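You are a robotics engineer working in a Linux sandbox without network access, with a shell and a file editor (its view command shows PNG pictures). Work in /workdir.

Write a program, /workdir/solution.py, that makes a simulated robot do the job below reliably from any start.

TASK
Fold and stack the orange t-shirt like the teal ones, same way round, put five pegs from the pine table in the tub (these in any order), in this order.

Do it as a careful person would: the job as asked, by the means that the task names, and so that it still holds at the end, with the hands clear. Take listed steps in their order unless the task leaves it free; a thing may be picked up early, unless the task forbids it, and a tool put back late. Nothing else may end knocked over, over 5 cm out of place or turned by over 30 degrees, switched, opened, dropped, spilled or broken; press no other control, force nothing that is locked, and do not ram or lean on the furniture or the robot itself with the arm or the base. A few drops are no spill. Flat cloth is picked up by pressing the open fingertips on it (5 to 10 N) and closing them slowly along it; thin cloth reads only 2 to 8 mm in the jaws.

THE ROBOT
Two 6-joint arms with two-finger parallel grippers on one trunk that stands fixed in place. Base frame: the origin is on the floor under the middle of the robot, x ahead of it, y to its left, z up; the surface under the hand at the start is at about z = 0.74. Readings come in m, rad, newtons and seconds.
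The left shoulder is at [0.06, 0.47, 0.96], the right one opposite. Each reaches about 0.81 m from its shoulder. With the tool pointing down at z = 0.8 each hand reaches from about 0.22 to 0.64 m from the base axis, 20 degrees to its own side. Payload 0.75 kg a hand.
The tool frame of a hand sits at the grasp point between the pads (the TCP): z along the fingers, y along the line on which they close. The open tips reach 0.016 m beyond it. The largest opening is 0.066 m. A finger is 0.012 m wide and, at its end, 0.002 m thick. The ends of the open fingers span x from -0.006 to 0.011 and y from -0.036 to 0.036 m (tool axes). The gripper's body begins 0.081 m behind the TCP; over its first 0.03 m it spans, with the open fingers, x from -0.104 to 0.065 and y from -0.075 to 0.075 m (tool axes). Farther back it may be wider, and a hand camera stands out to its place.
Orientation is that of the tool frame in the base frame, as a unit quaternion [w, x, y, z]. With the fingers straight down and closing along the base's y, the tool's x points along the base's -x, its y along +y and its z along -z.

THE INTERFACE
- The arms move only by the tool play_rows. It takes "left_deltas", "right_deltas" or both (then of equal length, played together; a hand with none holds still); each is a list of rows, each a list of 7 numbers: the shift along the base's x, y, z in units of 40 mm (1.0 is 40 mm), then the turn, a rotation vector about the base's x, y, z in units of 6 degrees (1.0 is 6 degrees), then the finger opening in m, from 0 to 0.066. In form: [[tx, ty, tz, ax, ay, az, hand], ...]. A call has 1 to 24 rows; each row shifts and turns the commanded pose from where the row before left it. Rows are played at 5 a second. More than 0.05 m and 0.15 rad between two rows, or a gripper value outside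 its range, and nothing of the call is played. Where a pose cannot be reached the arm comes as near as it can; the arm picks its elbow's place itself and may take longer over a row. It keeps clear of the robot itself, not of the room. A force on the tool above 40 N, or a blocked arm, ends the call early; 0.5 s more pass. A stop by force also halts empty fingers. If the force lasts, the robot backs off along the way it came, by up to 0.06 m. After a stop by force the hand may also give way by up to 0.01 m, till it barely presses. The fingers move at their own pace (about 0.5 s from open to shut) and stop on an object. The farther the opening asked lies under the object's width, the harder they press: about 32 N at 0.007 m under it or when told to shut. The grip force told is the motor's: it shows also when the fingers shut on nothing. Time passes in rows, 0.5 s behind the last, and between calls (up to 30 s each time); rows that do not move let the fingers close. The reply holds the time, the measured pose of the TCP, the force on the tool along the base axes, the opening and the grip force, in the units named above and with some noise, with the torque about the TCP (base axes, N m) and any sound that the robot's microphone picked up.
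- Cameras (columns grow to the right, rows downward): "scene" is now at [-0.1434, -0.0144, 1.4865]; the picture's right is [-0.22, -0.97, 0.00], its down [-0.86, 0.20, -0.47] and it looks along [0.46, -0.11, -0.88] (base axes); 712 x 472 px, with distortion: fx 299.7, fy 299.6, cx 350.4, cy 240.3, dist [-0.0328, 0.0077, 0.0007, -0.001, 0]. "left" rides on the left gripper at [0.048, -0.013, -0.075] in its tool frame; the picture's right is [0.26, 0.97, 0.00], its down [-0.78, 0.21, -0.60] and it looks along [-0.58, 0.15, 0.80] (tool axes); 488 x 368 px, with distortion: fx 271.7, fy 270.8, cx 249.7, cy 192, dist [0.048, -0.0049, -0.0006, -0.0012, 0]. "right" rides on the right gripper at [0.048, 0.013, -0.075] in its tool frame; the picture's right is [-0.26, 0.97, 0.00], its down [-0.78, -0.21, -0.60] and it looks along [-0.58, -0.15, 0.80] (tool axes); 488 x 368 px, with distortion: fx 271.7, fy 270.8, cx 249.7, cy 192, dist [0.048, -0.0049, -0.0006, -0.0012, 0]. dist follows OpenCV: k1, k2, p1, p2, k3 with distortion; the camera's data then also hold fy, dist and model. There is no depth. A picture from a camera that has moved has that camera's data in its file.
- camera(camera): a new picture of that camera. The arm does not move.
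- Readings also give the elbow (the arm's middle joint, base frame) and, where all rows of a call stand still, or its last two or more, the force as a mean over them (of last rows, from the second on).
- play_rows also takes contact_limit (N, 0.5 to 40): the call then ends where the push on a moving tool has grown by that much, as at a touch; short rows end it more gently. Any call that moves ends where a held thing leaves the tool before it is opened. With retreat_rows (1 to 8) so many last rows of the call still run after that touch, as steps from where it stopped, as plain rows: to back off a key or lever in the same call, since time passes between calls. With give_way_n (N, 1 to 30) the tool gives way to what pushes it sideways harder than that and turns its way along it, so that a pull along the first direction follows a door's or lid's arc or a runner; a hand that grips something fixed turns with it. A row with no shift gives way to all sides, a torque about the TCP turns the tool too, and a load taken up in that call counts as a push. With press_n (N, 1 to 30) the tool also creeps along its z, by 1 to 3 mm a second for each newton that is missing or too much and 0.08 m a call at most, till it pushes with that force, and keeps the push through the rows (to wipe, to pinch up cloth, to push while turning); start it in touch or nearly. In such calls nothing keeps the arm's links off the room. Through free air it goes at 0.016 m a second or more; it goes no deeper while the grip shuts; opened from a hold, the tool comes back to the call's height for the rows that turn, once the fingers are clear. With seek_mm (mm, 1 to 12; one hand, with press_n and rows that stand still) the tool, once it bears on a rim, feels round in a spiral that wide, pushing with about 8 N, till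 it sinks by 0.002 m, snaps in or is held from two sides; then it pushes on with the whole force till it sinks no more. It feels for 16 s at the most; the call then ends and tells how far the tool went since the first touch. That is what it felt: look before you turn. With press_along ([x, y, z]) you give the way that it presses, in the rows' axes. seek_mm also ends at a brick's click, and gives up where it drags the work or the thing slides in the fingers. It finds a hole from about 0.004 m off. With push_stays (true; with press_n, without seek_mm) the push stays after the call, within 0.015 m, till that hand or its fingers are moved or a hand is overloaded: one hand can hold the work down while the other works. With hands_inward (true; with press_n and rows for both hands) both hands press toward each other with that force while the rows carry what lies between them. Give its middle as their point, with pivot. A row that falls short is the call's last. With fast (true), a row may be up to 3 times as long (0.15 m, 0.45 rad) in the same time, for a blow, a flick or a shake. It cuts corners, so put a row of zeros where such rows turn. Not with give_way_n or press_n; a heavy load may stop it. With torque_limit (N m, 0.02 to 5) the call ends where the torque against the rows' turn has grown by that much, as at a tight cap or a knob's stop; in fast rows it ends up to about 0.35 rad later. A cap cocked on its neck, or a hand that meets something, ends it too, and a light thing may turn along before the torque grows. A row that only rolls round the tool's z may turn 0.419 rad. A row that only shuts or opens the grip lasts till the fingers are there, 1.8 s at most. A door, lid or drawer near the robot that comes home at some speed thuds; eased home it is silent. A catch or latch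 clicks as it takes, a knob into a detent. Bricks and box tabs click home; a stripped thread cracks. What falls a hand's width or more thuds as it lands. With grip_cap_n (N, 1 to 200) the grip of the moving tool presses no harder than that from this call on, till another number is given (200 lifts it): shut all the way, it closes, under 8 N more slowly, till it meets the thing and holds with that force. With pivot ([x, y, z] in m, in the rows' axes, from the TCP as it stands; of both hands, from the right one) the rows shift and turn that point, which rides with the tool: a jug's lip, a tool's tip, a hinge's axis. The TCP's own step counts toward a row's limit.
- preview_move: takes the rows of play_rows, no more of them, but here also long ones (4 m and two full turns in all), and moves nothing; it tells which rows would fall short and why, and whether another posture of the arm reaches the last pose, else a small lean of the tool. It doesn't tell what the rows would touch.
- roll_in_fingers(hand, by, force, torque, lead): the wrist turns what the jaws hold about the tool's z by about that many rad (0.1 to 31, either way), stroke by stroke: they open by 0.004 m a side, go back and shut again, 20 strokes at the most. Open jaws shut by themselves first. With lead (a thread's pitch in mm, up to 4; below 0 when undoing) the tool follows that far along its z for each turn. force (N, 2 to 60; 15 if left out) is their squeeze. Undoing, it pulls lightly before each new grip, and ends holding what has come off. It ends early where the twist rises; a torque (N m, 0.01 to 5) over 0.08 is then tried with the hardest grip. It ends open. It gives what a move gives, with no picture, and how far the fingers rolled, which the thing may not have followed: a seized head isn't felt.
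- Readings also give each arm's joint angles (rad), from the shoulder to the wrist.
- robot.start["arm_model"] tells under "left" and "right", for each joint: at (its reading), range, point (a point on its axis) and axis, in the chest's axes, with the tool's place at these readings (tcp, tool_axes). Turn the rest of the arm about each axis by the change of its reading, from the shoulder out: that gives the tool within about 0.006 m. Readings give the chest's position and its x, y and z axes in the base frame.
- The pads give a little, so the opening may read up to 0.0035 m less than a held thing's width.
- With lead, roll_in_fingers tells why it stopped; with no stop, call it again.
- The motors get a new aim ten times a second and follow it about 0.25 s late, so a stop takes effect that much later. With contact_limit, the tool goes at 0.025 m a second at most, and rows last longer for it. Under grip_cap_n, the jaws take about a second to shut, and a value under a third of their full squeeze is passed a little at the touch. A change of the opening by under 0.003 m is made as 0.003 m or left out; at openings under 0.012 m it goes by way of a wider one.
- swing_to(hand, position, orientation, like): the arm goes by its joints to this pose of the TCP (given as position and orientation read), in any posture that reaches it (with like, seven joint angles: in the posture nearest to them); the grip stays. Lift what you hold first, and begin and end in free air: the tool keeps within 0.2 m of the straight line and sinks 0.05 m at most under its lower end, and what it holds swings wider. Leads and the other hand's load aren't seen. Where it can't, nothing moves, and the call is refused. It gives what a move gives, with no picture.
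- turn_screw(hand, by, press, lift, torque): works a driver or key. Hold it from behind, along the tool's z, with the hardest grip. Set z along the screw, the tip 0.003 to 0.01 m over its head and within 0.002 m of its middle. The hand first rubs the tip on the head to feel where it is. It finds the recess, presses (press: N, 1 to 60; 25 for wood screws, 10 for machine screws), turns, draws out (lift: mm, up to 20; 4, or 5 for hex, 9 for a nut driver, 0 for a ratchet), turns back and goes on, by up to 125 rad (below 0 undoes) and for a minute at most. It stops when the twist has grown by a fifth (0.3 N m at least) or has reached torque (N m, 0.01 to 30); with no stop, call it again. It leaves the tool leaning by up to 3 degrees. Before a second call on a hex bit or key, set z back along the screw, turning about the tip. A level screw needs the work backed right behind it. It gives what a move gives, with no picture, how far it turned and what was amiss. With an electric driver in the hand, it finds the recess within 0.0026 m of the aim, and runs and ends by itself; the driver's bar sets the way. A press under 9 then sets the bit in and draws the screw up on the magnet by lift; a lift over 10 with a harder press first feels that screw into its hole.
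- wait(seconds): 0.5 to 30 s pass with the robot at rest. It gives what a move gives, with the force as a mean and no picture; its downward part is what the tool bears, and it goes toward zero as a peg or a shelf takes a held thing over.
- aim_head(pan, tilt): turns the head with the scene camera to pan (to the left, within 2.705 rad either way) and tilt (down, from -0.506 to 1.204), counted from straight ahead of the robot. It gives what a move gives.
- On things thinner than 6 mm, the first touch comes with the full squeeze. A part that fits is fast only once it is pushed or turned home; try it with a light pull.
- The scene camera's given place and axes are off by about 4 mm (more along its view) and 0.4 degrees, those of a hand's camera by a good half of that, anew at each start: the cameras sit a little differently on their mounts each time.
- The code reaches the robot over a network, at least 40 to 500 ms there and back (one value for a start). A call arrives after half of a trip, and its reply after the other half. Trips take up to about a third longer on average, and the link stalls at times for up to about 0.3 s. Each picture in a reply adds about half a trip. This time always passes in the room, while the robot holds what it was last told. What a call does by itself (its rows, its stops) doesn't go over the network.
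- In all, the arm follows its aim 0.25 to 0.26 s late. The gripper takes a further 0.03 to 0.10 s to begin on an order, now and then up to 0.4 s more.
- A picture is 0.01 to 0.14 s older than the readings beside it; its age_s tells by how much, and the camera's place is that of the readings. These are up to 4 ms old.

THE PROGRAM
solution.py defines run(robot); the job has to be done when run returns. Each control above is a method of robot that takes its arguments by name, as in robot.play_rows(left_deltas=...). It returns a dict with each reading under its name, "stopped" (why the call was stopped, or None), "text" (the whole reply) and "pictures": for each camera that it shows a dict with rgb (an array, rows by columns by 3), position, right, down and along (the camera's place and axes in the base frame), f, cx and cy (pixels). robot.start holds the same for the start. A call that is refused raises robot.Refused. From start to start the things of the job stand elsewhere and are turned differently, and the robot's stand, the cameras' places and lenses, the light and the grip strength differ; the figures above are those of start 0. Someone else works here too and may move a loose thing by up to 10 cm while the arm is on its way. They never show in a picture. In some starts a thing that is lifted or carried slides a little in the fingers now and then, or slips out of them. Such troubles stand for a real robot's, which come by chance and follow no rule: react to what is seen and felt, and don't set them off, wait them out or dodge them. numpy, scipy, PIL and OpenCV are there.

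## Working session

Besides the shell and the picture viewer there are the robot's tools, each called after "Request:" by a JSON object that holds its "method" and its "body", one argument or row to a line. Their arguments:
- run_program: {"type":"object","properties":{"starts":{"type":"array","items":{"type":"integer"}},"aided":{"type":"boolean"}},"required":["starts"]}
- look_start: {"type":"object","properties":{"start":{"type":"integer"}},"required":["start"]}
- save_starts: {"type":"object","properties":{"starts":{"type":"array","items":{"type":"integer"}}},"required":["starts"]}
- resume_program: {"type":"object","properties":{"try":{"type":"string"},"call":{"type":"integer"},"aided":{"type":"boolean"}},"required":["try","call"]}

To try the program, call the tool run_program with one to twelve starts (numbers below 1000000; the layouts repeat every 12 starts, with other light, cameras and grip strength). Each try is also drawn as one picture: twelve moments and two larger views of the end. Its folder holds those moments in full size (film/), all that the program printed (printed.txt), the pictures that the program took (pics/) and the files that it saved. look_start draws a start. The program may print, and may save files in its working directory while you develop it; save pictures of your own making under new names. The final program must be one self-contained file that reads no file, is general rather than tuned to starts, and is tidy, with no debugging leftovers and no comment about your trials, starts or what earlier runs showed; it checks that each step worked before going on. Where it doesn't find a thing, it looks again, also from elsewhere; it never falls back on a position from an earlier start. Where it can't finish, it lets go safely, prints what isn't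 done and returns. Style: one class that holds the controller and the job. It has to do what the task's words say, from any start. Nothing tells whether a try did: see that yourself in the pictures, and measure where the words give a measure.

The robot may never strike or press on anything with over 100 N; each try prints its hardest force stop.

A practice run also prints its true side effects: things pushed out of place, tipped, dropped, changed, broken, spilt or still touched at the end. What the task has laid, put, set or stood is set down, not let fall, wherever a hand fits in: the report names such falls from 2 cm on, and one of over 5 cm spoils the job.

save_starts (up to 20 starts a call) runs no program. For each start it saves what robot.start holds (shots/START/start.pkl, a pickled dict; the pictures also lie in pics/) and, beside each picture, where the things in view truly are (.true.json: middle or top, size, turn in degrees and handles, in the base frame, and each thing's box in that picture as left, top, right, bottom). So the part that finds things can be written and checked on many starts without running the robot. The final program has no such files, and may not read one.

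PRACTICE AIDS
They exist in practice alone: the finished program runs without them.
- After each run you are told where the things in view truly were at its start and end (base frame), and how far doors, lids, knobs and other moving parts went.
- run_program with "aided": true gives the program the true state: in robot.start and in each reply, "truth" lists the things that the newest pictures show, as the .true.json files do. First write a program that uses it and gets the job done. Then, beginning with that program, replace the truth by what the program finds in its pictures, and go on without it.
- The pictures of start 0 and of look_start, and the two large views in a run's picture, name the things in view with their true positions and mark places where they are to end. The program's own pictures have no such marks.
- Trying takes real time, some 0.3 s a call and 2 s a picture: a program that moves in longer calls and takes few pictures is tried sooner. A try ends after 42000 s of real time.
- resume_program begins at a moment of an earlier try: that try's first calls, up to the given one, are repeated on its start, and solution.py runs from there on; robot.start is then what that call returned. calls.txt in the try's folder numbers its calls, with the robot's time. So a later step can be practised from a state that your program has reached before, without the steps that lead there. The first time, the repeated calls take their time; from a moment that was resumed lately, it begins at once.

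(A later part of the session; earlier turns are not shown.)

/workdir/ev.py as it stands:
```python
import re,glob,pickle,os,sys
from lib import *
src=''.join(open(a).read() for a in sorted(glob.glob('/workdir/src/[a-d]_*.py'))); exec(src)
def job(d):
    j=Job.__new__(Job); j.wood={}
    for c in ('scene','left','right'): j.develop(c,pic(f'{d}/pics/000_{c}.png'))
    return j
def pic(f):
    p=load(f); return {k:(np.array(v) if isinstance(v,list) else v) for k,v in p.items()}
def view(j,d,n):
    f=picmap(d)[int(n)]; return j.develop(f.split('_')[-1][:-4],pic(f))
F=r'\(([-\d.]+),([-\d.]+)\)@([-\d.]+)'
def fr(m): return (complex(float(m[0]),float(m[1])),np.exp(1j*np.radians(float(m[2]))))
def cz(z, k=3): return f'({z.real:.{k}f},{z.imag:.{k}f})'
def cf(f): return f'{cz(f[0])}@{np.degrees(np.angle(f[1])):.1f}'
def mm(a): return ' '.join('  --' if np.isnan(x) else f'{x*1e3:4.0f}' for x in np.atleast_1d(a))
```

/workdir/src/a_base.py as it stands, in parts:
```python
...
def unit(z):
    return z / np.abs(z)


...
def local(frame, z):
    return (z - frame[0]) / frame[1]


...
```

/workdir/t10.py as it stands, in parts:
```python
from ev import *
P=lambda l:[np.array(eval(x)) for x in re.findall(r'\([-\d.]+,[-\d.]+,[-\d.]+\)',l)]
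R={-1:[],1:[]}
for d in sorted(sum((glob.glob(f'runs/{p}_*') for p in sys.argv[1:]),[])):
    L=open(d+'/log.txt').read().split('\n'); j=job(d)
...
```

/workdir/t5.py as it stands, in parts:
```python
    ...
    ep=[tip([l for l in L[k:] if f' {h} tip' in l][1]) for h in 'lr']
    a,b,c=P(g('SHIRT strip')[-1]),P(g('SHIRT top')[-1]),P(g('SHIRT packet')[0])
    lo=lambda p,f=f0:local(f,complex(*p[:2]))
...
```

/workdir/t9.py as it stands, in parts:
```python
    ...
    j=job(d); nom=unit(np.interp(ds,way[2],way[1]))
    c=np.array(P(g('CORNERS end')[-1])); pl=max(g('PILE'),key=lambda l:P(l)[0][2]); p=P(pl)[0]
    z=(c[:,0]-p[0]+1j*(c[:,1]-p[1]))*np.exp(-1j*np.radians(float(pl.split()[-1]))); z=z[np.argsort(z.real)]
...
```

Request:
{"method": "run_program", "body": {
  "starts": [48,49,50,51,52,53,54,55,56,57,58,59],
  "aided": true
}}

```text
start 48: the program ran to its end; ended at 184 s after 112 calls; force stops 0; side effects: none; picture: runs/027_start48/film.png
truly, at the start (base frame, m): orange t-shirt middle [0.441, -0.265, 0.742], its own corners (two of the hem, then the upper outer ends) [[0.228, -0.454, 0.742], [0.193, -0.123, 0.742], [0.529, -0.001, 0.743], [0.582, -0.504, 0.743]], the middle of its top edge [0.643, -0.243, 0.742], 100% lying open; peg middle [0.304, 0.161, 0.748], turned 112.0 degrees; peg tub top [0.739, 0.26, 0.744], turned 75.0 degrees; peg middle [0.327, -0.06, 0.748], turned -169.0 degrees; peg middle [0.59, 0.117, 0.748], turned -60.0 degrees; peg middle [0.236, 0.002, 0.748], turned 89.0 degrees; peg middle [0.469, 0.12, 0.748], turned -23.0 degrees
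truly, at the end (base frame, m): orange t-shirt middle [0.339, -0.616, 0.794], its own corners (two of the hem, then the upper outer ends) [[0.4, -0.488, 0.742], [0.42, -0.697, 0.785], [0.384, -0.592, 0.786], [0.396, -0.655, 0.791]], the middle of its top edge [0.452, -0.639, 0.793], 31% lying open; peg middle [0.304, 0.161, 0.748], turned 112.0 degrees; peg tub top [0.739, 0.26, 0.744], turned 75.0 degrees; peg middle [0.327, -0.06, 0.748], turned -169.0 degrees; peg middle [0.59, 0.117, 0.748], turned -60.0 degrees; peg middle [0.236, 0.002, 0.748], turned 89.0 degrees; peg middle [0.469, 0.12, 0.748], turned -23.0 degrees; folded teal t-shirt middle [0.356, -0.616, 0.771], turned -90.0 degrees; folded teal t-shirt middle [0.355, -0.613, 0.75], turned -93.0 degrees

start 49: the program ran to its end; ended at 204 s after 125 calls; force stops 0; side effects: none; picture: runs/027_start49/film.png
truly, at the start (base frame, m): orange t-shirt middle [0.441, -0.265, 0.742], its own corners (two of the hem, then the upper outer ends) [[0.228, -0.454, 0.742], [0.193, -0.123, 0.742], [0.529, -0.001, 0.743], [0.582, -0.504, 0.743]], the middle of its top edge [0.643, -0.243, 0.742], 100% lying open; peg middle [0.417, 0.182, 0.748], turned -141.0 degrees; peg tub top [0.699, 0.21, 0.744], turned -175.0 degrees; peg middle [0.51, 0.151, 0.748], turned 153.0 degrees; peg middle [0.346, -0.03, 0.748], turned -105.0 degrees; peg middle [0.472, 0.042, 0.748], turned -131.0 degrees; peg middle [0.368, 0.057, 0.748], turned -48.0 degrees
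truly, at the end (base frame, m): orange t-shirt middle [0.353, -0.661, 0.795], its own corners (two of the hem, then the upper outer ends) [[0.441, -0.56, 0.789], [0.44, -0.718, 0.793], [0.417, -0.623, 0.794], [0.395, -0.692, 0.794]], the middle of its top edge [0.463, -0.646, 0.783], 28% lying open; peg middle [0.417, 0.182, 0.748], turned -141.0 degrees; peg tub top [0.699, 0.21, 0.744], turned -175.0 degrees; peg middle [0.51, 0.151, 0.748], turned 153.0 degrees; peg middle [0.346, -0.03, 0.748], turned -105.0 degrees; peg middle [0.472, 0.042, 0.748], turned -131.0 degrees; peg middle [0.368, 0.057, 0.748], turned -48.0 degrees; folded teal t-shirt middle [0.36, -0.651, 0.771], turned -80.0 degrees; folded teal t-shirt middle [0.36, -0.642, 0.75], turned -83.0 degrees

start 50: the program ran to its end; ended at 185 s after 127 calls; force stops 0; side effects: none; picture: runs/027_start50/film.png
truly, at the start (base frame, m): orange t-shirt middle [0.473, -0.122, 0.742], its own corners (two of the hem, then the upper outer ends) [[0.259, -0.31, 0.742], [0.226, 0.021, 0.742], [0.562, 0.141, 0.743], [0.612, -0.361, 0.743]], the middle of its top edge [0.675, -0.102, 0.742], 100% lying open; peg middle [0.372, 0.347, 0.748], turned 4.0 degrees; peg tub top [0.597, 0.313, 0.744], turned -99.0 degrees; peg middle [0.732, 0.304, 0.748], turned -12.0 degrees; peg middle [0.358, 0.184, 0.748], turned -87.0 degrees; peg middle [0.265, 0.137, 0.748], turned -62.0 degrees; peg middle [0.496, 0.165, 0.748], turned -126.0 degrees; tub middle [0.597, 0.313, 0.762], turned -99.0 degrees
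truly, at the end (base frame, m): orange t-shirt middle [0.371, -0.501, 0.796], its own corners (two of the hem, then the upper outer ends) [[0.46, -0.44, 0.792], [0.475, -0.554, 0.787], [0.413, -0.489, 0.786], [0.407, -0.539, 0.801]], the middle of its top edge [0.475, -0.491, 0.786], 27% lying open; peg middle [0.372, 0.347, 0.748], turned 4.0 degrees; peg tub top [0.597, 0.313, 0.744], turned -99.0 degrees; peg middle [0.732, 0.304, 0.748], turned -12.0 degrees; peg middle [0.358, 0.184, 0.748], turned -87.0 degrees; peg middle [0.265, 0.137, 0.748], turned -62.0 degrees; peg middle [0.496, 0.165, 0.748], turned -126.0 degrees; folded teal t-shirt middle [0.373, -0.502, 0.771], turned -86.0 degrees; folded teal t-shirt middle [0.374, -0.497, 0.75], turned -89.0 degrees

start 51: the program ran to its end; ended at 187 s after 120 calls; force stops 0; side effects: none; picture: runs/027_start51/film.png
truly, at the start (base frame, m): orange t-shirt middle [0.506, -0.167, 0.742], its own corners (two of the hem, then the upper outer ends) [[0.296, -0.361, 0.742], [0.256, -0.03, 0.742], [0.59, 0.097, 0.743], [0.65, -0.404, 0.743]], the middle of its top edge [0.707, -0.143, 0.742], 100% lying open; peg middle [0.361, 0.118, 0.748], turned 0.0 degrees; peg tub top [0.693, 0.413, 0.744], turned 105.0 degrees; peg middle [0.285, 0.066, 0.748], turned -93.0 degrees; peg middle [0.308, 0.221, 0.748], turned 75.0 degrees; peg middle [0.645, 0.145, 0.748], turned -155.0 degrees; peg middle [0.531, 0.215, 0.748], turned -158.0 degrees; tub middle [0.693, 0.413, 0.762], turned 105.0 degrees
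truly, at the end (base frame, m): orange t-shirt middle [0.478, -0.542, 0.795], its own corners (two of the hem, then the upper outer ends) [[0.601, -0.513, 0.791], [0.531, -0.634, 0.79], [0.541, -0.519, 0.799], [0.501, -0.593, 0.804]], the middle of its top edge [0.588, -0.567, 0.783], 28% lying open; peg middle [0.361, 0.118, 0.748], turned 0.0 degrees; peg tub top [0.693, 0.413, 0.744], turned 105.0 degrees; peg middle [0.285, 0.066, 0.748], turned -93.0 degrees; peg middle [0.308, 0.221, 0.748], turned 75.0 degrees; peg middle [0.645, 0.145, 0.748], turned -155.0 degrees; peg middle [0.531, 0.215, 0.748], turned -158.0 degrees; folded teal t-shirt middle [0.492, -0.535, 0.771], turned -99.0 degrees; folded teal t-shirt middle [0.49, -0.536, 0.75], turned -102.0 degrees

start 52: the program ran to its end; ended at 205 s after 121 calls; force stops 0; side effects: none; picture: runs/027_start52/film.png
truly, at the start (base frame, m): orange t-shirt middle [0.441, -0.064, 0.742], its own corners (two of the hem, then the upper outer ends) [[0.228, -0.254, 0.742], [0.193, 0.077, 0.742], [0.529, 0.199, 0.743], [0.582, -0.303, 0.743]], the middle of its top edge [0.643, -0.043, 0.742], 100% lying open; peg middle [0.445, 0.352, 0.748], turned -130.0 degrees; peg tub top [0.696, 0.247, 0.744], turned -69.0 degrees; peg middle [0.225, 0.296, 0.748], turned -3.0 degrees; peg middle [0.305, 0.368, 0.748], turned 87.0 degrees; peg middle [0.444, 0.209, 0.748], turned 23.0 degrees; peg middle [0.63, 0.395, 0.748], turned 106.0 degrees; folded teal t-shirt middle [0.336, -0.394, 0.771], turned -93.0 degrees; folded teal t-shirt middle [0.334, -0.393, 0.75], turned -95.0 degrees
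truly, at the end (base frame, m): orange t-shirt middle [0.327, -0.392, 0.795], its own corners (two of the hem, then the upper outer ends) [[0.42, -0.307, 0.789], [0.42, -0.444, 0.792], [0.375, -0.365, 0.787], [0.367, -0.444, 0.796]], the middle of its top edge [0.441, -0.404, 0.783], 28% lying open; peg middle [0.445, 0.352, 0.748], turned -130.0 degrees; peg tub top [0.696, 0.247, 0.744], turned -69.0 degrees; peg middle [0.225, 0.296, 0.748], turned -3.0 degrees; peg middle [0.305, 0.368, 0.748], turned 87.0 degrees; peg middle [0.444, 0.209, 0.748], turned 23.0 degrees; peg middle [0.63, 0.395, 0.748], turned 106.0 degrees; folded teal t-shirt middle [0.336, -0.394, 0.771], turned -92.0 degrees; folded teal t-shirt middle [0.334, -0.393, 0.75], turned -95.0 degrees

start 53: the program ran to its end; ended at 166 s after 106 calls; force stops 0; side effects: none; picture: runs/027_start53/film.png
truly, at the start (base frame, m): orange t-shirt middle [0.43, -0.168, 0.742], its own corners (two of the hem, then the upper outer ends) [[0.209, -0.348, 0.742], [0.189, -0.016, 0.742], [0.529, 0.091, 0.743], [0.56, -0.412, 0.743]], the middle of its top edge [0.632, -0.155, 0.742], 100% lying open; peg middle [0.568, 0.142, 0.748], turned 24.0 degrees; peg tub top [0.572, 0.384, 0.744], turned 38.0 degrees; peg middle [0.341, 0.242, 0.748], turned -97.0 degrees; peg middle [0.289, 0.104, 0.748], turned -61.0 degrees; peg middle [0.696, 0.165, 0.748], turned 57.0 degrees; peg middle [0.255, 0.244, 0.748], turned 159.0 degrees; tub middle [0.572, 0.384, 0.762], turned 38.0 degrees
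truly, at the end (base frame, m): orange t-shirt middle [0.355, -0.521, 0.797], its own corners (two of the hem, then the upper outer ends) [[0.43, -0.501, 0.789], [0.452, -0.601, 0.791], [0.392, -0.504, 0.793], [0.405, -0.566, 0.798]], the middle of its top edge [0.464, -0.521, 0.785], 28% lying open; peg middle [0.568, 0.142, 0.748], turned 24.0 degrees; peg tub top [0.572, 0.384, 0.744], turned 38.0 degrees; peg middle [0.341, 0.242, 0.748], turned -97.0 degrees; peg middle [0.289, 0.104, 0.748], turned -61.0 degrees; peg middle [0.696, 0.165, 0.748], turned 57.0 degrees; peg middle [0.255, 0.244, 0.748], turned 159.0 degrees; folded teal t-shirt middle [0.368, -0.522, 0.771], turned -94.0 degrees; folded teal t-shirt middle [0.367, -0.523, 0.75], turned -96.0 degrees; tub middle [0.572, 0.384, 0.762], turned 38.0 degrees

start 54: the program ran to its end; ended at 212 s after 110 calls; force stops 0; side effects: none; picture: runs/027_start54/film.png
truly, at the start (base frame, m): orange t-shirt middle [0.47, -0.166, 0.742], its own corners (two of the hem, then the upper outer ends) [[0.266, -0.365, 0.742], [0.216, -0.036, 0.742], [0.545, 0.1, 0.742], [0.621, -0.399, 0.743]], the middle of its top edge [0.67, -0.136, 0.742], 100% lying open; peg middle [0.349, 0.16, 0.748], turned 10.0 degrees; peg tub top [0.754, 0.379, 0.744], turned -99.0 degrees; peg middle [0.421, 0.223, 0.748], turned 171.0 degrees; peg middle [0.351, 0.246, 0.748], turned -96.0 degrees; peg middle [0.622, 0.283, 0.748], turned 161.0 degrees; peg middle [0.461, 0.147, 0.748], turned -156.0 degrees; tub middle [0.754, 0.379, 0.762], turned -99.0 degrees
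truly, at the end (base frame, m): orange t-shirt middle [0.32, -0.493, 0.793], its own corners (two of the hem, then the upper outer ends) [[0.397, -0.402, 0.748], [0.413, -0.556, 0.788], [0.37, -0.459, 0.788], [0.358, -0.53, 0.796]], the middle of its top edge [0.429, -0.492, 0.783], 28% lying open; peg middle [0.349, 0.16, 0.748], turned 10.0 degrees; peg tub top [0.754, 0.379, 0.744], turned -99.0 degrees; peg middle [0.421, 0.223, 0.748], turned 171.0 degrees; peg middle [0.351, 0.246, 0.748], turned -96.0 degrees; peg middle [0.622, 0.283, 0.748], turned 161.0 degrees; peg middle [0.461, 0.147, 0.748], turned -156.0 degrees; folded teal t-shirt middle [0.333, -0.502, 0.771], turned -89.0 degrees; folded teal t-shirt middle [0.331, -0.499, 0.75], turned -91.0 degrees

start 55: the program ran to its end; ended at 201 s after 113 calls; force stops 0; side effects: none; picture: runs/027_start55/film.png
truly, at the start (base frame, m): orange t-shirt middle [0.456, -0.265, 0.742], its own corners (two of the hem, then the upper outer ends) [[0.253, -0.466, 0.742], [0.201, -0.137, 0.742], [0.53, 0.002, 0.743], [0.609, -0.497, 0.743]], the middle of its top edge [0.656, -0.234, 0.742], 100% lying open; peg middle [0.279, -0.047, 0.748], turned 59.0 degrees; peg tub top [0.727, 0.302, 0.744], turned -100.0 degrees; peg middle [0.403, 0.048, 0.748], turned -93.0 degrees; peg middle [0.268, 0.188, 0.748], turned -10.0 degrees; peg middle [0.536, 0.031, 0.748], turned -4.0 degrees; peg middle [0.574, 0.121, 0.748], turned 94.0 degrees
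truly, at the end (base frame, m): orange t-shirt middle [0.357, -0.636, 0.794], its own corners (two of the hem, then the upper outer ends) [[0.458, -0.57, 0.788], [0.446, -0.724, 0.788], [0.405, -0.607, 0.79], [0.403, -0.677, 0.791]], the middle of its top edge [0.466, -0.65, 0.783], 28% lying open; peg middle [0.279, -0.047, 0.748], turned 59.0 degrees; peg tub top [0.727, 0.302, 0.744], turned -100.0 degrees; peg middle [0.403, 0.048, 0.748], turned -93.0 degrees; peg middle [0.268, 0.188, 0.748], turned -10.0 degrees; peg middle [0.536, 0.031, 0.748], turned -4.0 degrees; peg middle [0.574, 0.121, 0.748], turned 94.0 degrees; folded teal t-shirt middle [0.367, -0.649, 0.771], turned -97.0 degrees; folded teal t-shirt middle [0.365, -0.651, 0.75], turned -99.0 degrees
truly, parts that move: top dark chest of drawers dark drawer slides from 0 (shut) to 313 (open) mm: 0 at the start, 0 to 0 on the way, 0 at the end

start 56: the program ran to its end; ended at 169 s after 108 calls; force stops 0; side effects: none; picture: runs/027_start56/film.png
truly, at the start (base frame, m): orange t-shirt middle [0.441, -0.264, 0.742], its own corners (two of the hem, then the upper outer ends) [[0.228, -0.454, 0.742], [0.193, -0.123, 0.742], [0.529, -0.001, 0.743], [0.582, -0.503, 0.743]], the middle of its top edge [0.643, -0.243, 0.742], 100% lying open; peg middle [0.479, 0.058, 0.748], turned 35.0 degrees; peg middle [0.379, 0.184, 0.748], turned -112.0 degrees; peg middle [0.361, 0.087, 0.748], turned -169.0 degrees; peg middle [0.577, 0.063, 0.748], turned 154.0 degrees; peg middle [0.347, 0.01, 0.748], turned 170.0 degrees
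truly, at the end (base frame, m): orange t-shirt middle [0.346, -0.63, 0.794], its own corners (two of the hem, then the upper outer ends) [[0.403, -0.518, 0.784], [0.461, -0.662, 0.794], [0.381, -0.586, 0.787], [0.398, -0.661, 0.791]], the middle of its top edge [0.455, -0.603, 0.783], 29% lying open; peg middle [0.479, 0.058, 0.748], turned 35.0 degrees; peg tub top [0.687, 0.298, 0.744], turned 105.0 degrees; peg middle [0.379, 0.184, 0.748], turned -112.0 degrees; peg middle [0.361, 0.087, 0.748], turned -169.0 degrees; peg middle [0.577, 0.063, 0.748], turned 154.0 degrees; peg middle [0.347, 0.01, 0.748], turned 170.0 degrees; folded teal t-shirt middle [0.36, -0.629, 0.771], turned -72.0 degrees; folded teal t-shirt middle [0.358, -0.623, 0.75], turned -74.0 degrees

start 57: the program ran to its end; ended at 180 s after 118 calls; force stops 0; side effects: none; picture: runs/027_start57/film.png
truly, at the start (base frame, m): orange t-shirt middle [0.441, -0.065, 0.742], its own corners (two of the hem, then the upper outer ends) [[0.228, -0.254, 0.742], [0.193, 0.077, 0.742], [0.529, 0.199, 0.743], [0.582, -0.304, 0.743]], the middle of its top edge [0.643, -0.043, 0.742], 100% lying open; peg middle [0.477, 0.252, 0.748], turned -14.0 degrees; peg tub top [0.485, 0.381, 0.744], turned 180.0 degrees; peg middle [0.682, 0.378, 0.748], turned 17.0 degrees; peg middle [0.317, 0.33, 0.748], turned 176.0 degrees; peg middle [0.281, 0.264, 0.748], turned -143.0 degrees; peg middle [0.63, 0.251, 0.748], turned 26.0 degrees; tub middle [0.485, 0.381, 0.762], turned 180.0 degrees
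truly, at the end (base frame, m): orange t-shirt middle [0.405, -0.443, 0.795], its own corners (two of the hem, then the upper outer ends) [[0.492, -0.353, 0.796], [0.513, -0.474, 0.791], [0.462, -0.427, 0.787], [0.457, -0.479, 0.794]], the middle of its top edge [0.508, -0.413, 0.783], 28% lying open; peg middle [0.477, 0.252, 0.748], turned -14.0 degrees; peg tub top [0.485, 0.381, 0.744], turned 180.0 degrees; peg middle [0.682, 0.378, 0.748], turned 17.0 degrees; peg middle [0.317, 0.33, 0.748], turned 176.0 degrees; peg middle [0.281, 0.264, 0.748], turned -143.0 degrees; peg middle [0.63, 0.251, 0.748], turned 26.0 degrees; folded teal t-shirt middle [0.408, -0.443, 0.771], turned -78.0 degrees; folded teal t-shirt middle [0.408, -0.434, 0.75], turned -81.0 degrees; tub middle [0.485, 0.381, 0.762], turned 180.0 degrees

start 58: the program ran to its end; ended at 215 s after 126 calls; force stops 0; side effects: none; picture: runs/027_start58/film.png
truly, at the start (base frame, m): orange t-shirt middle [0.488, -0.174, 0.742], its own corners (two of the hem, then the upper outer ends) [[0.275, -0.364, 0.742], [0.24, -0.033, 0.742], [0.576, 0.089, 0.743], [0.629, -0.413, 0.743]], the middle of its top edge [0.69, -0.153, 0.742], 100% lying open; peg middle [0.233, 0.299, 0.748], turned -171.0 degrees; peg tub top [0.745, 0.326, 0.744], turned 103.0 degrees; peg middle [0.57, 0.427, 0.748], turned 174.0 degrees; peg middle [0.42, 0.202, 0.748], turned -153.0 degrees; peg middle [0.536, 0.247, 0.748], turned -16.0 degrees; peg middle [0.606, 0.146, 0.748], turned -41.0 degrees
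truly, at the end (base frame, m): orange t-shirt middle [0.362, -0.559, 0.793], its own corners (two of the hem, then the upper outer ends) [[0.435, -0.436, 0.753], [0.442, -0.625, 0.787], [0.409, -0.516, 0.787], [0.402, -0.599, 0.794]], the middle of its top edge [0.475, -0.549, 0.798], 30% lying open; peg middle [0.233, 0.299, 0.748], turned -171.0 degrees; peg tub top [0.745, 0.326, 0.744], turned 103.0 degrees; peg middle [0.57, 0.427, 0.748], turned 174.0 degrees; peg middle [0.42, 0.202, 0.748], turned -153.0 degrees; peg middle [0.536, 0.247, 0.748], turned -16.0 degrees; peg middle [0.606, 0.146, 0.748], turned -41.0 degrees; folded teal t-shirt middle [0.375, -0.563, 0.771], turned -87.0 degrees; folded teal t-shirt middle [0.375, -0.559, 0.75], turned -89.0 degrees
truly, parts that move: top dark chest of drawers dark drawer slides from 0 (shut) to 313 (open) mm: 0 at the start, 0 to 0 on the way, 0 at the end

start 59: the program ran to its end; ended at 163 s after 107 calls; force stops 0; side effects: none; picture: runs/027_start59/film.png
truly, at the start (base frame, m): orange t-shirt middle [0.491, -0.215, 0.742], its own corners (two of the hem, then the upper outer ends) [[0.278, -0.404, 0.742], [0.243, -0.073, 0.742], [0.579, 0.048, 0.743], [0.632, -0.454, 0.743]], the middle of its top edge [0.693, -0.193, 0.742], 100% lying open; peg middle [0.353, 0.138, 0.748], turned 177.0 degrees; peg tub top [0.721, 0.288, 0.744], turned -30.0 degrees; peg middle [0.286, 0.235, 0.748], turned -139.0 degrees; peg middle [0.578, 0.211, 0.748], turned -39.0 degrees; peg middle [0.542, 0.136, 0.748], turned 166.0 degrees; peg middle [0.299, 0.037, 0.748], turned 115.0 degrees
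truly, at the end (base frame, m): orange t-shirt middle [0.389, -0.589, 0.796], its own corners (two of the hem, then the upper outer ends) [[0.466, -0.516, 0.795], [0.486, -0.636, 0.787], [0.416, -0.555, 0.788], [0.434, -0.619, 0.797]], the middle of its top edge [0.495, -0.56, 0.783], 27% lying open; peg middle [0.353, 0.138, 0.748], turned 177.0 degrees; peg tub top [0.721, 0.288, 0.744], turned -30.0 degrees; peg middle [0.286, 0.235, 0.748], turned -139.0 degrees; peg middle [0.578, 0.211, 0.748], turned -39.0 degrees; peg middle [0.542, 0.136, 0.748], turned 166.0 degrees; peg middle [0.299, 0.037, 0.748], turned 115.0 degrees; folded teal t-shirt middle [0.41, -0.588, 0.771], turned -76.0 degrees; folded teal t-shirt middle [0.408, -0.579, 0.75], turned -78.0 degrees
```

```bash
cd /workdir; python3 rep.py 026 end | cut -d'|' -f1; for s in $(seq 48 59); do echo $s $(grep -hE "route|trailing|steer" runs/026_start$s/log.txt | cut -d' ' -f6-); done; rm -f /tmp/e.png; RES=0.0014 python3 sn.py /tmp/e.png 026 all end 6
```

```text
48
49
50
51
52
53
54
55
56
57
58
59grep: runs/026_start48/log.txt: No such file or directory
grep: runs/026_start49/log.txt: No such file or directory
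grep: runs/026_start50/log.txt: No such file or directory
grep: runs/026_start51/log.txt: No such file or directory
grep: runs/026_start52/log.txt: No such file or directory
grep: runs/026_start53/log.txt: No such file or directory
grep: runs/026_start54/log.txt: No such file or directory
grep: runs/026_start55/log.txt: No such file or directory
grep: runs/026_start56/log.txt: No such file or directory
grep: runs/026_start57/log.txt: No such file or directory
grep: runs/026_start58/log.txt: No such file or directory
grep: runs/026_start59/log.txt: No such file or directory
Traceback (most recent call last):
  File "/workdir/sn.py", line 22, in <module>
    H=max(i.shape[0] for i in ims); W=max(i.shape[1] for i in ims)
ValueError: max() iterable argument is empty
```

View /tmp/e.png

```text
The path /tmp/e.png does not exist. Please provide a valid path.
```

```bash
cd /workdir; cat > post.sh <<'EOF'
#!/bin/bash
P=${1:-$(ls runs | tail -1 | cut -c1-3)}; echo $P $(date)
python3 rep.py $P end | cut -d'|' -f1
for d in runs/${P}_*; do echo ${d#*start} $(grep -hE "route|trailing|steer" $d/log.txt | cut -d' ' -f6- | sed -E 's/ across.*//; s/route //; s/ length.*//') $(grep -h "Not done\|slipped" $d/printed.txt); done
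rm -f /tmp/e.png; RES=0.0014 python3 sn.py /tmp/e.png $P all end 6
EOF
chmod +x post.sh; ./post.sh
```

```text
027 Mon Jan 4 02:57:23 UTC 2027
48 pile 15,6 1.6 edges near/far/r/l 9,-6,5,-16 rot -5 size 199,167 top 56 hem-neck -56,-30 neck v -21 
49 pile 5,3 2.4 edges near/far/r/l 15,-11,-6,-10 rot -1 size 189,185 top 48 hem-neck -10,-32 neck v -9 
50 pile 11,-10 1.7 edges near/far/r/l 20,-4,9,-3 rot 3 size 190,177 top 39 hem-neck -13,-3 neck v 7 
51 pile -3,-6 0.9 edges near/far/r/l 11,-8,-1,-13 rot -3 size 195,177 top 36 hem-neck 4,-44 neck v -15 
52 pile -4,4 1.4 edges near/far/r/l 17,-3,2,-9 rot 1 size 194,178 top 50 hem-neck -27,-19 neck v -4 
53 pile 14,3 1.0 edges near/far/r/l 6,-10,11,-4 rot 3 size 198,175 top 36 hem-neck -35,-5 neck v 10 
54 pile -7,-8 0.0 edges near/far/r/l 9,-9,13,5 rot 4 size 196,180 top 36 hem-neck -30,-17 neck v 8 
55 pile 5,5 1.3 edges near/far/r/l 9,-14,14,9 rot 1 size 192,184 top 44 hem-neck -19,-9 neck v 13 
56 pile 5,-4 1.3 edges near/far/r/l 5,-13,5,-2 rot -2 size 197,181 top 41 hem-neck -25,-11 neck v -3 
57 pile 12,-3 1.6 edges near/far/r/l 15,-7,6,-1 rot 2 size 192,183 top 40 hem-neck -5,-6 neck v 12 
58 pile -8,-2 0.6 edges near/far/r/l 5,-19,4,9 rot 5 size 191,194 top 43 hem-neck -36,-37 neck v 10 
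59 pile 7,9 1.3 edges near/far/r/l -1,-16,16,1 rot 1 size 199,174 top 42 hem-neck -18,-25 neck v 9 
48 straight 0.20 trailing -3.2 steer 0.015 trailing -1.8 steer 0.004
49 straight 0.21 trailing -13.0 steer -0.006 trailing -11.2 steer 0.006
50 straight 0.18 trailing -11.8 steer -0.003 trailing -11.8 steer 0.000
51 straight 0.06 trailing -23.8 steer -0.029 trailing -32.3 steer -0.028
52 straight 0.20 trailing -14.6 steer -0.009 trailing -13.5 steer 0.004
53 straight 0.18 trailing -11.0 steer -0.001 trailing -8.3 steer 0.009
54 straight 0.22 trailing -1.6 steer 0.019 trailing -1.0 steer 0.002
55 straight 0.17 trailing -14.0 steer -0.008 trailing -14.5 steer -0.002
56 straight 0.22 trailing 1.6 steer 0.026 trailing 7.3 steer 0.018
57 straight 0.15 trailing -6.5 steer 0.008 trailing -0.9 steer 0.018
58 straight 0.19 trailing -15.7 steer -0.012 trailing -13.3 steer 0.008
59 straight 0.18 trailing -15.8 steer -0.012 trailing -13.8 steer 0.006
```

View /tmp/e.png

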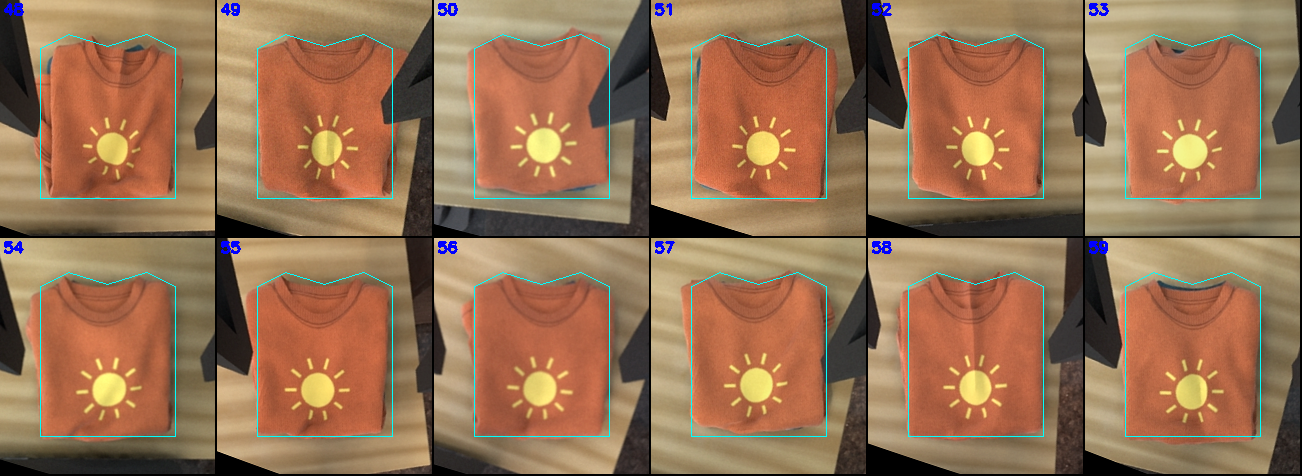

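```bash
cd /workdir; cat > hem.py <<'EOF'
from ev import *
P=lambda l:[np.array(eval(x)) for x in re.findall(r'\([-\d.]+,[-\d.]+,[-\d.]+\)',l)]
R=[]
for d in sorted(sum((glob.glob(f'runs/{p}_*') for p in sys.argv[1:]),[]),key=lambda s:(s[:8],int(s.split('start')[1]))):
    L=open(d+'/log.txt').read().split('\n'); g=lambda k:[l for l in L if k in l]
    if not g('CORNERS end') or not g('SHIRT strip'): continue
    C=lambda p:p[0]+1j*p[1]; row=[]
    s=P(g('SHIRT strip')[-1]); row+=[-s[0][1],-s[1][1]]
    for tag,sg in (('packet',-1),('end',1)):
        c=np.array([C(p) for p in P(g('CORNERS '+tag)[-1])]); c=c[np.argsort(c.real)]; f=(c[2:].mean(),unit(c[2:].mean()-c[:2].mean())); o=P(g('SHIRT '+tag)[-1])
        if tag=='end':
            for l in (g('SHIRT carry')[0],g('SHIRT carry')[1],g('SHIRT carry')[3]):
                q=P(l); ff=(C(q[4]),unit(C(q[4])-C(q[5]))); row.append((local(ff,C(q[0]))+local(ff,C(q[1]))).imag/2)
        row+=[sg*local(f,C(o[k])).imag for k in (0,1,4)]
        if tag=='packet': row+=[o[0][0]-o[4][0],o[1][0]-o[4][0]]
    row+=[o[0][2]-.042,o[1][2]-.042]; R.append(row); print(d[5:8],d.split('start')[1],mm(row[:2]),'|',mm(row[2:7]),'|',mm(row[7:10]),'|',mm(row[10:]),re.sub(r"'only': 'shirt',? ?|'|\{|\}",'',L[0][3:]) if os.environ.get('V') else '')
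print('       strip A,B | packet A,B,neck, uA,uB | mid flip,across,late | end A,B,neck,zA,zB'); R=np.array(R); print(mm(np.median(R,0))); print(mm(R.std(0))); print(np.round(np.corrcoef(R.T)[10],1))
EOF
python3 hem.py 017 | tail -4; python3 hem.py 019 025 027
```

```text
  64  -66   50  -74   -8  -19  -43    2    3    7   65  -63   -0    3    6
   9   11   12   10   11   33   24   13   18   18   22   13    7   13    6
[ 0.3  0.1  0.4  0.   0.2 -0.2  0.1  0.5  0.6  0.8  1.   0.2 -0.3 -0.9
  0.2]
019 24   66  -66 |   55  -74    2   -7   -2 |   13   41   18 |   93  -65   -8    2    7 
019 25   71  -72 |   71  -59    2  -81  -59 |    6    0   -2 |   78  -77    5    6    5 
019 26   72  -84 |   70  -66    0  -88  -76 |    1   -7    2 |   99  -65   19    1    8 
019 27   75  -57 |   58  -55   -4  -78  -60 |    1  -16    8 |   58  -48   -2   12    7 
019 28   88  -41 |   81  -57   -2  -89  -90 |   10   -7    0 |   55  -67   -0    7    6 
019 29   74  -90 |   67  -90  -12  -33  -20 |   -1    3  -12 |   63  -98   -3    1  -27 
019 30  115  -60 |   93  -62    5  -81  -78 |   29   23    8 |   92  -74    1  -23    5 
019 31   70  -82 |   78  -62    0  -85  -66 |    4   -4    4 |   76  -73   -3   14    8 
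019 32   68  -57 |   62  -56   -3  -65  -26 |   13    7   11 |   98  -83   -1  -20    7 
019 33   64  -74 |   54  -69  -10  -40  -57 |    3    8    4 |   63  -68   -5    7    6 
019 34   50  -50 |   59  -42    2 -102  -83 |    6   -7   -2 |   45  -51   -1   13    8 
019 35   72  -44 |   62  -38    1  -87  -74 |   -1   -2   17 |   85  -49    3    4   10 
025 36   76  -56 |   54  -56   -2  -62  -69 |    9   12   12 |   95  -60   -7   -5    7 
025 37   63  -74 |   63  -70   -5   -8  -42 |    2  -15  -20 |   77  -77   -1   13    5 
025 38   57  -75 |   47  -80   -7  -84  -73 |   -0   -6   -5 |   61  -97   13    6    5 
025 39   55  -78 |   50  -69   -5  -76  -88 |   13  -21  -22 |   15  -74    2    7  -15 
025 40   75  -53 |   86  -42   -1  -72  -65 |   -4    1    1 |   60  -57   -4    5    8 
025 41  137  -68 |  123  -81  -35  -35  -90 |   39   34   27 |    8 -105    1    1   11 
025 42   48  -54 |   72  -36   13  -59  -73 |    9   18   19 |  101  -50   15    4   10 
025 43   78  -70 |   77  -73   -7  -76  -92 |    7    7    7 |   87  -79   -5  -19   13 
025 44   73  -59 |   77  -68    1  -57  -50 |   16   20   18 |   96  -77  -15   -7    6 
025 45   80  -50 |   60  -56   -5  -46  -60 |   15    6    3 |   60  -64   11    5   10 
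025 46   62  -71 |   60  -67    2  -93  -53 |   -9  -17  -16 |   69  -71   -0    6    5 
025 47   74  -42 |   63  -53   -1  -96  -56 |    4   -6   -9 |   40  -53    7    9    6 
027 48   87  -55 |  105  -63   -0  -21  -72 |   19   13   15 |  137  -69   -9  -40    3 
027 49   52  -60 |   41  -64   -3  -90  -69 |    1   -3   -5 |   85  -70   -3    7   11 
027 50   72  -64 |   67  -62   -4  -86  -92 |   17  -11  -13 |   48  -67   -5   10    5 
027 51   78  -63 |   65  -67   -2 -109  -82 |  -12  -12  -13 |   51  -81   -4    9    8 
027 52   63  -65 |   60  -56   -5  -77  -72 |    7    2    1 |   92  -45   -5    7   10 
027 53   66  -69 |   62  -59   -6  -83  -89 |    8   -5  -12 |   18  -82   -1    7    9 
027 54   78  -72 |   78  -65   -2  -88  -85 |   11   11    9 |   85  -70   -8  -34    6 
027 55   50  -51 |   63  -60   -1  -97 -100 |    5  -20   -9 |   77  -78   -2    6    6 
027 56   69  -61 |   57  -57   -1  -39  -26 |   14   30   32 |   94  -60   -2    2   12 
027 57   83  -43 |   78  -46   -6 -112 -115 |   17   12    9 |   63  -58    2   14    9 
027 58   79  -66 |   68  -63    2  -67  -46 |    3    1   -3 |  109  -79   -9  -29    5 
027 59   65  -79 |   77  -69   -4 -100  -98 |    5  -12  -13 |   47  -74   -3   13    5 
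       strip A,B | packet A,B,neck, uA,uB | mid flip,across,late | end A,B,neck,zA,zB
  72  -64   64  -62   -2  -80  -72    7    0    1   76  -70   -2    6    7
  17   12   16   11    7   27   24   10   15   13   27   14    7   14    7
[-0.1  0.1  0.   0.1  0.5  0.3  0.4 -0.   0.3  0.4  1.   0.2 -0.2 -0.6
  0.2]
```

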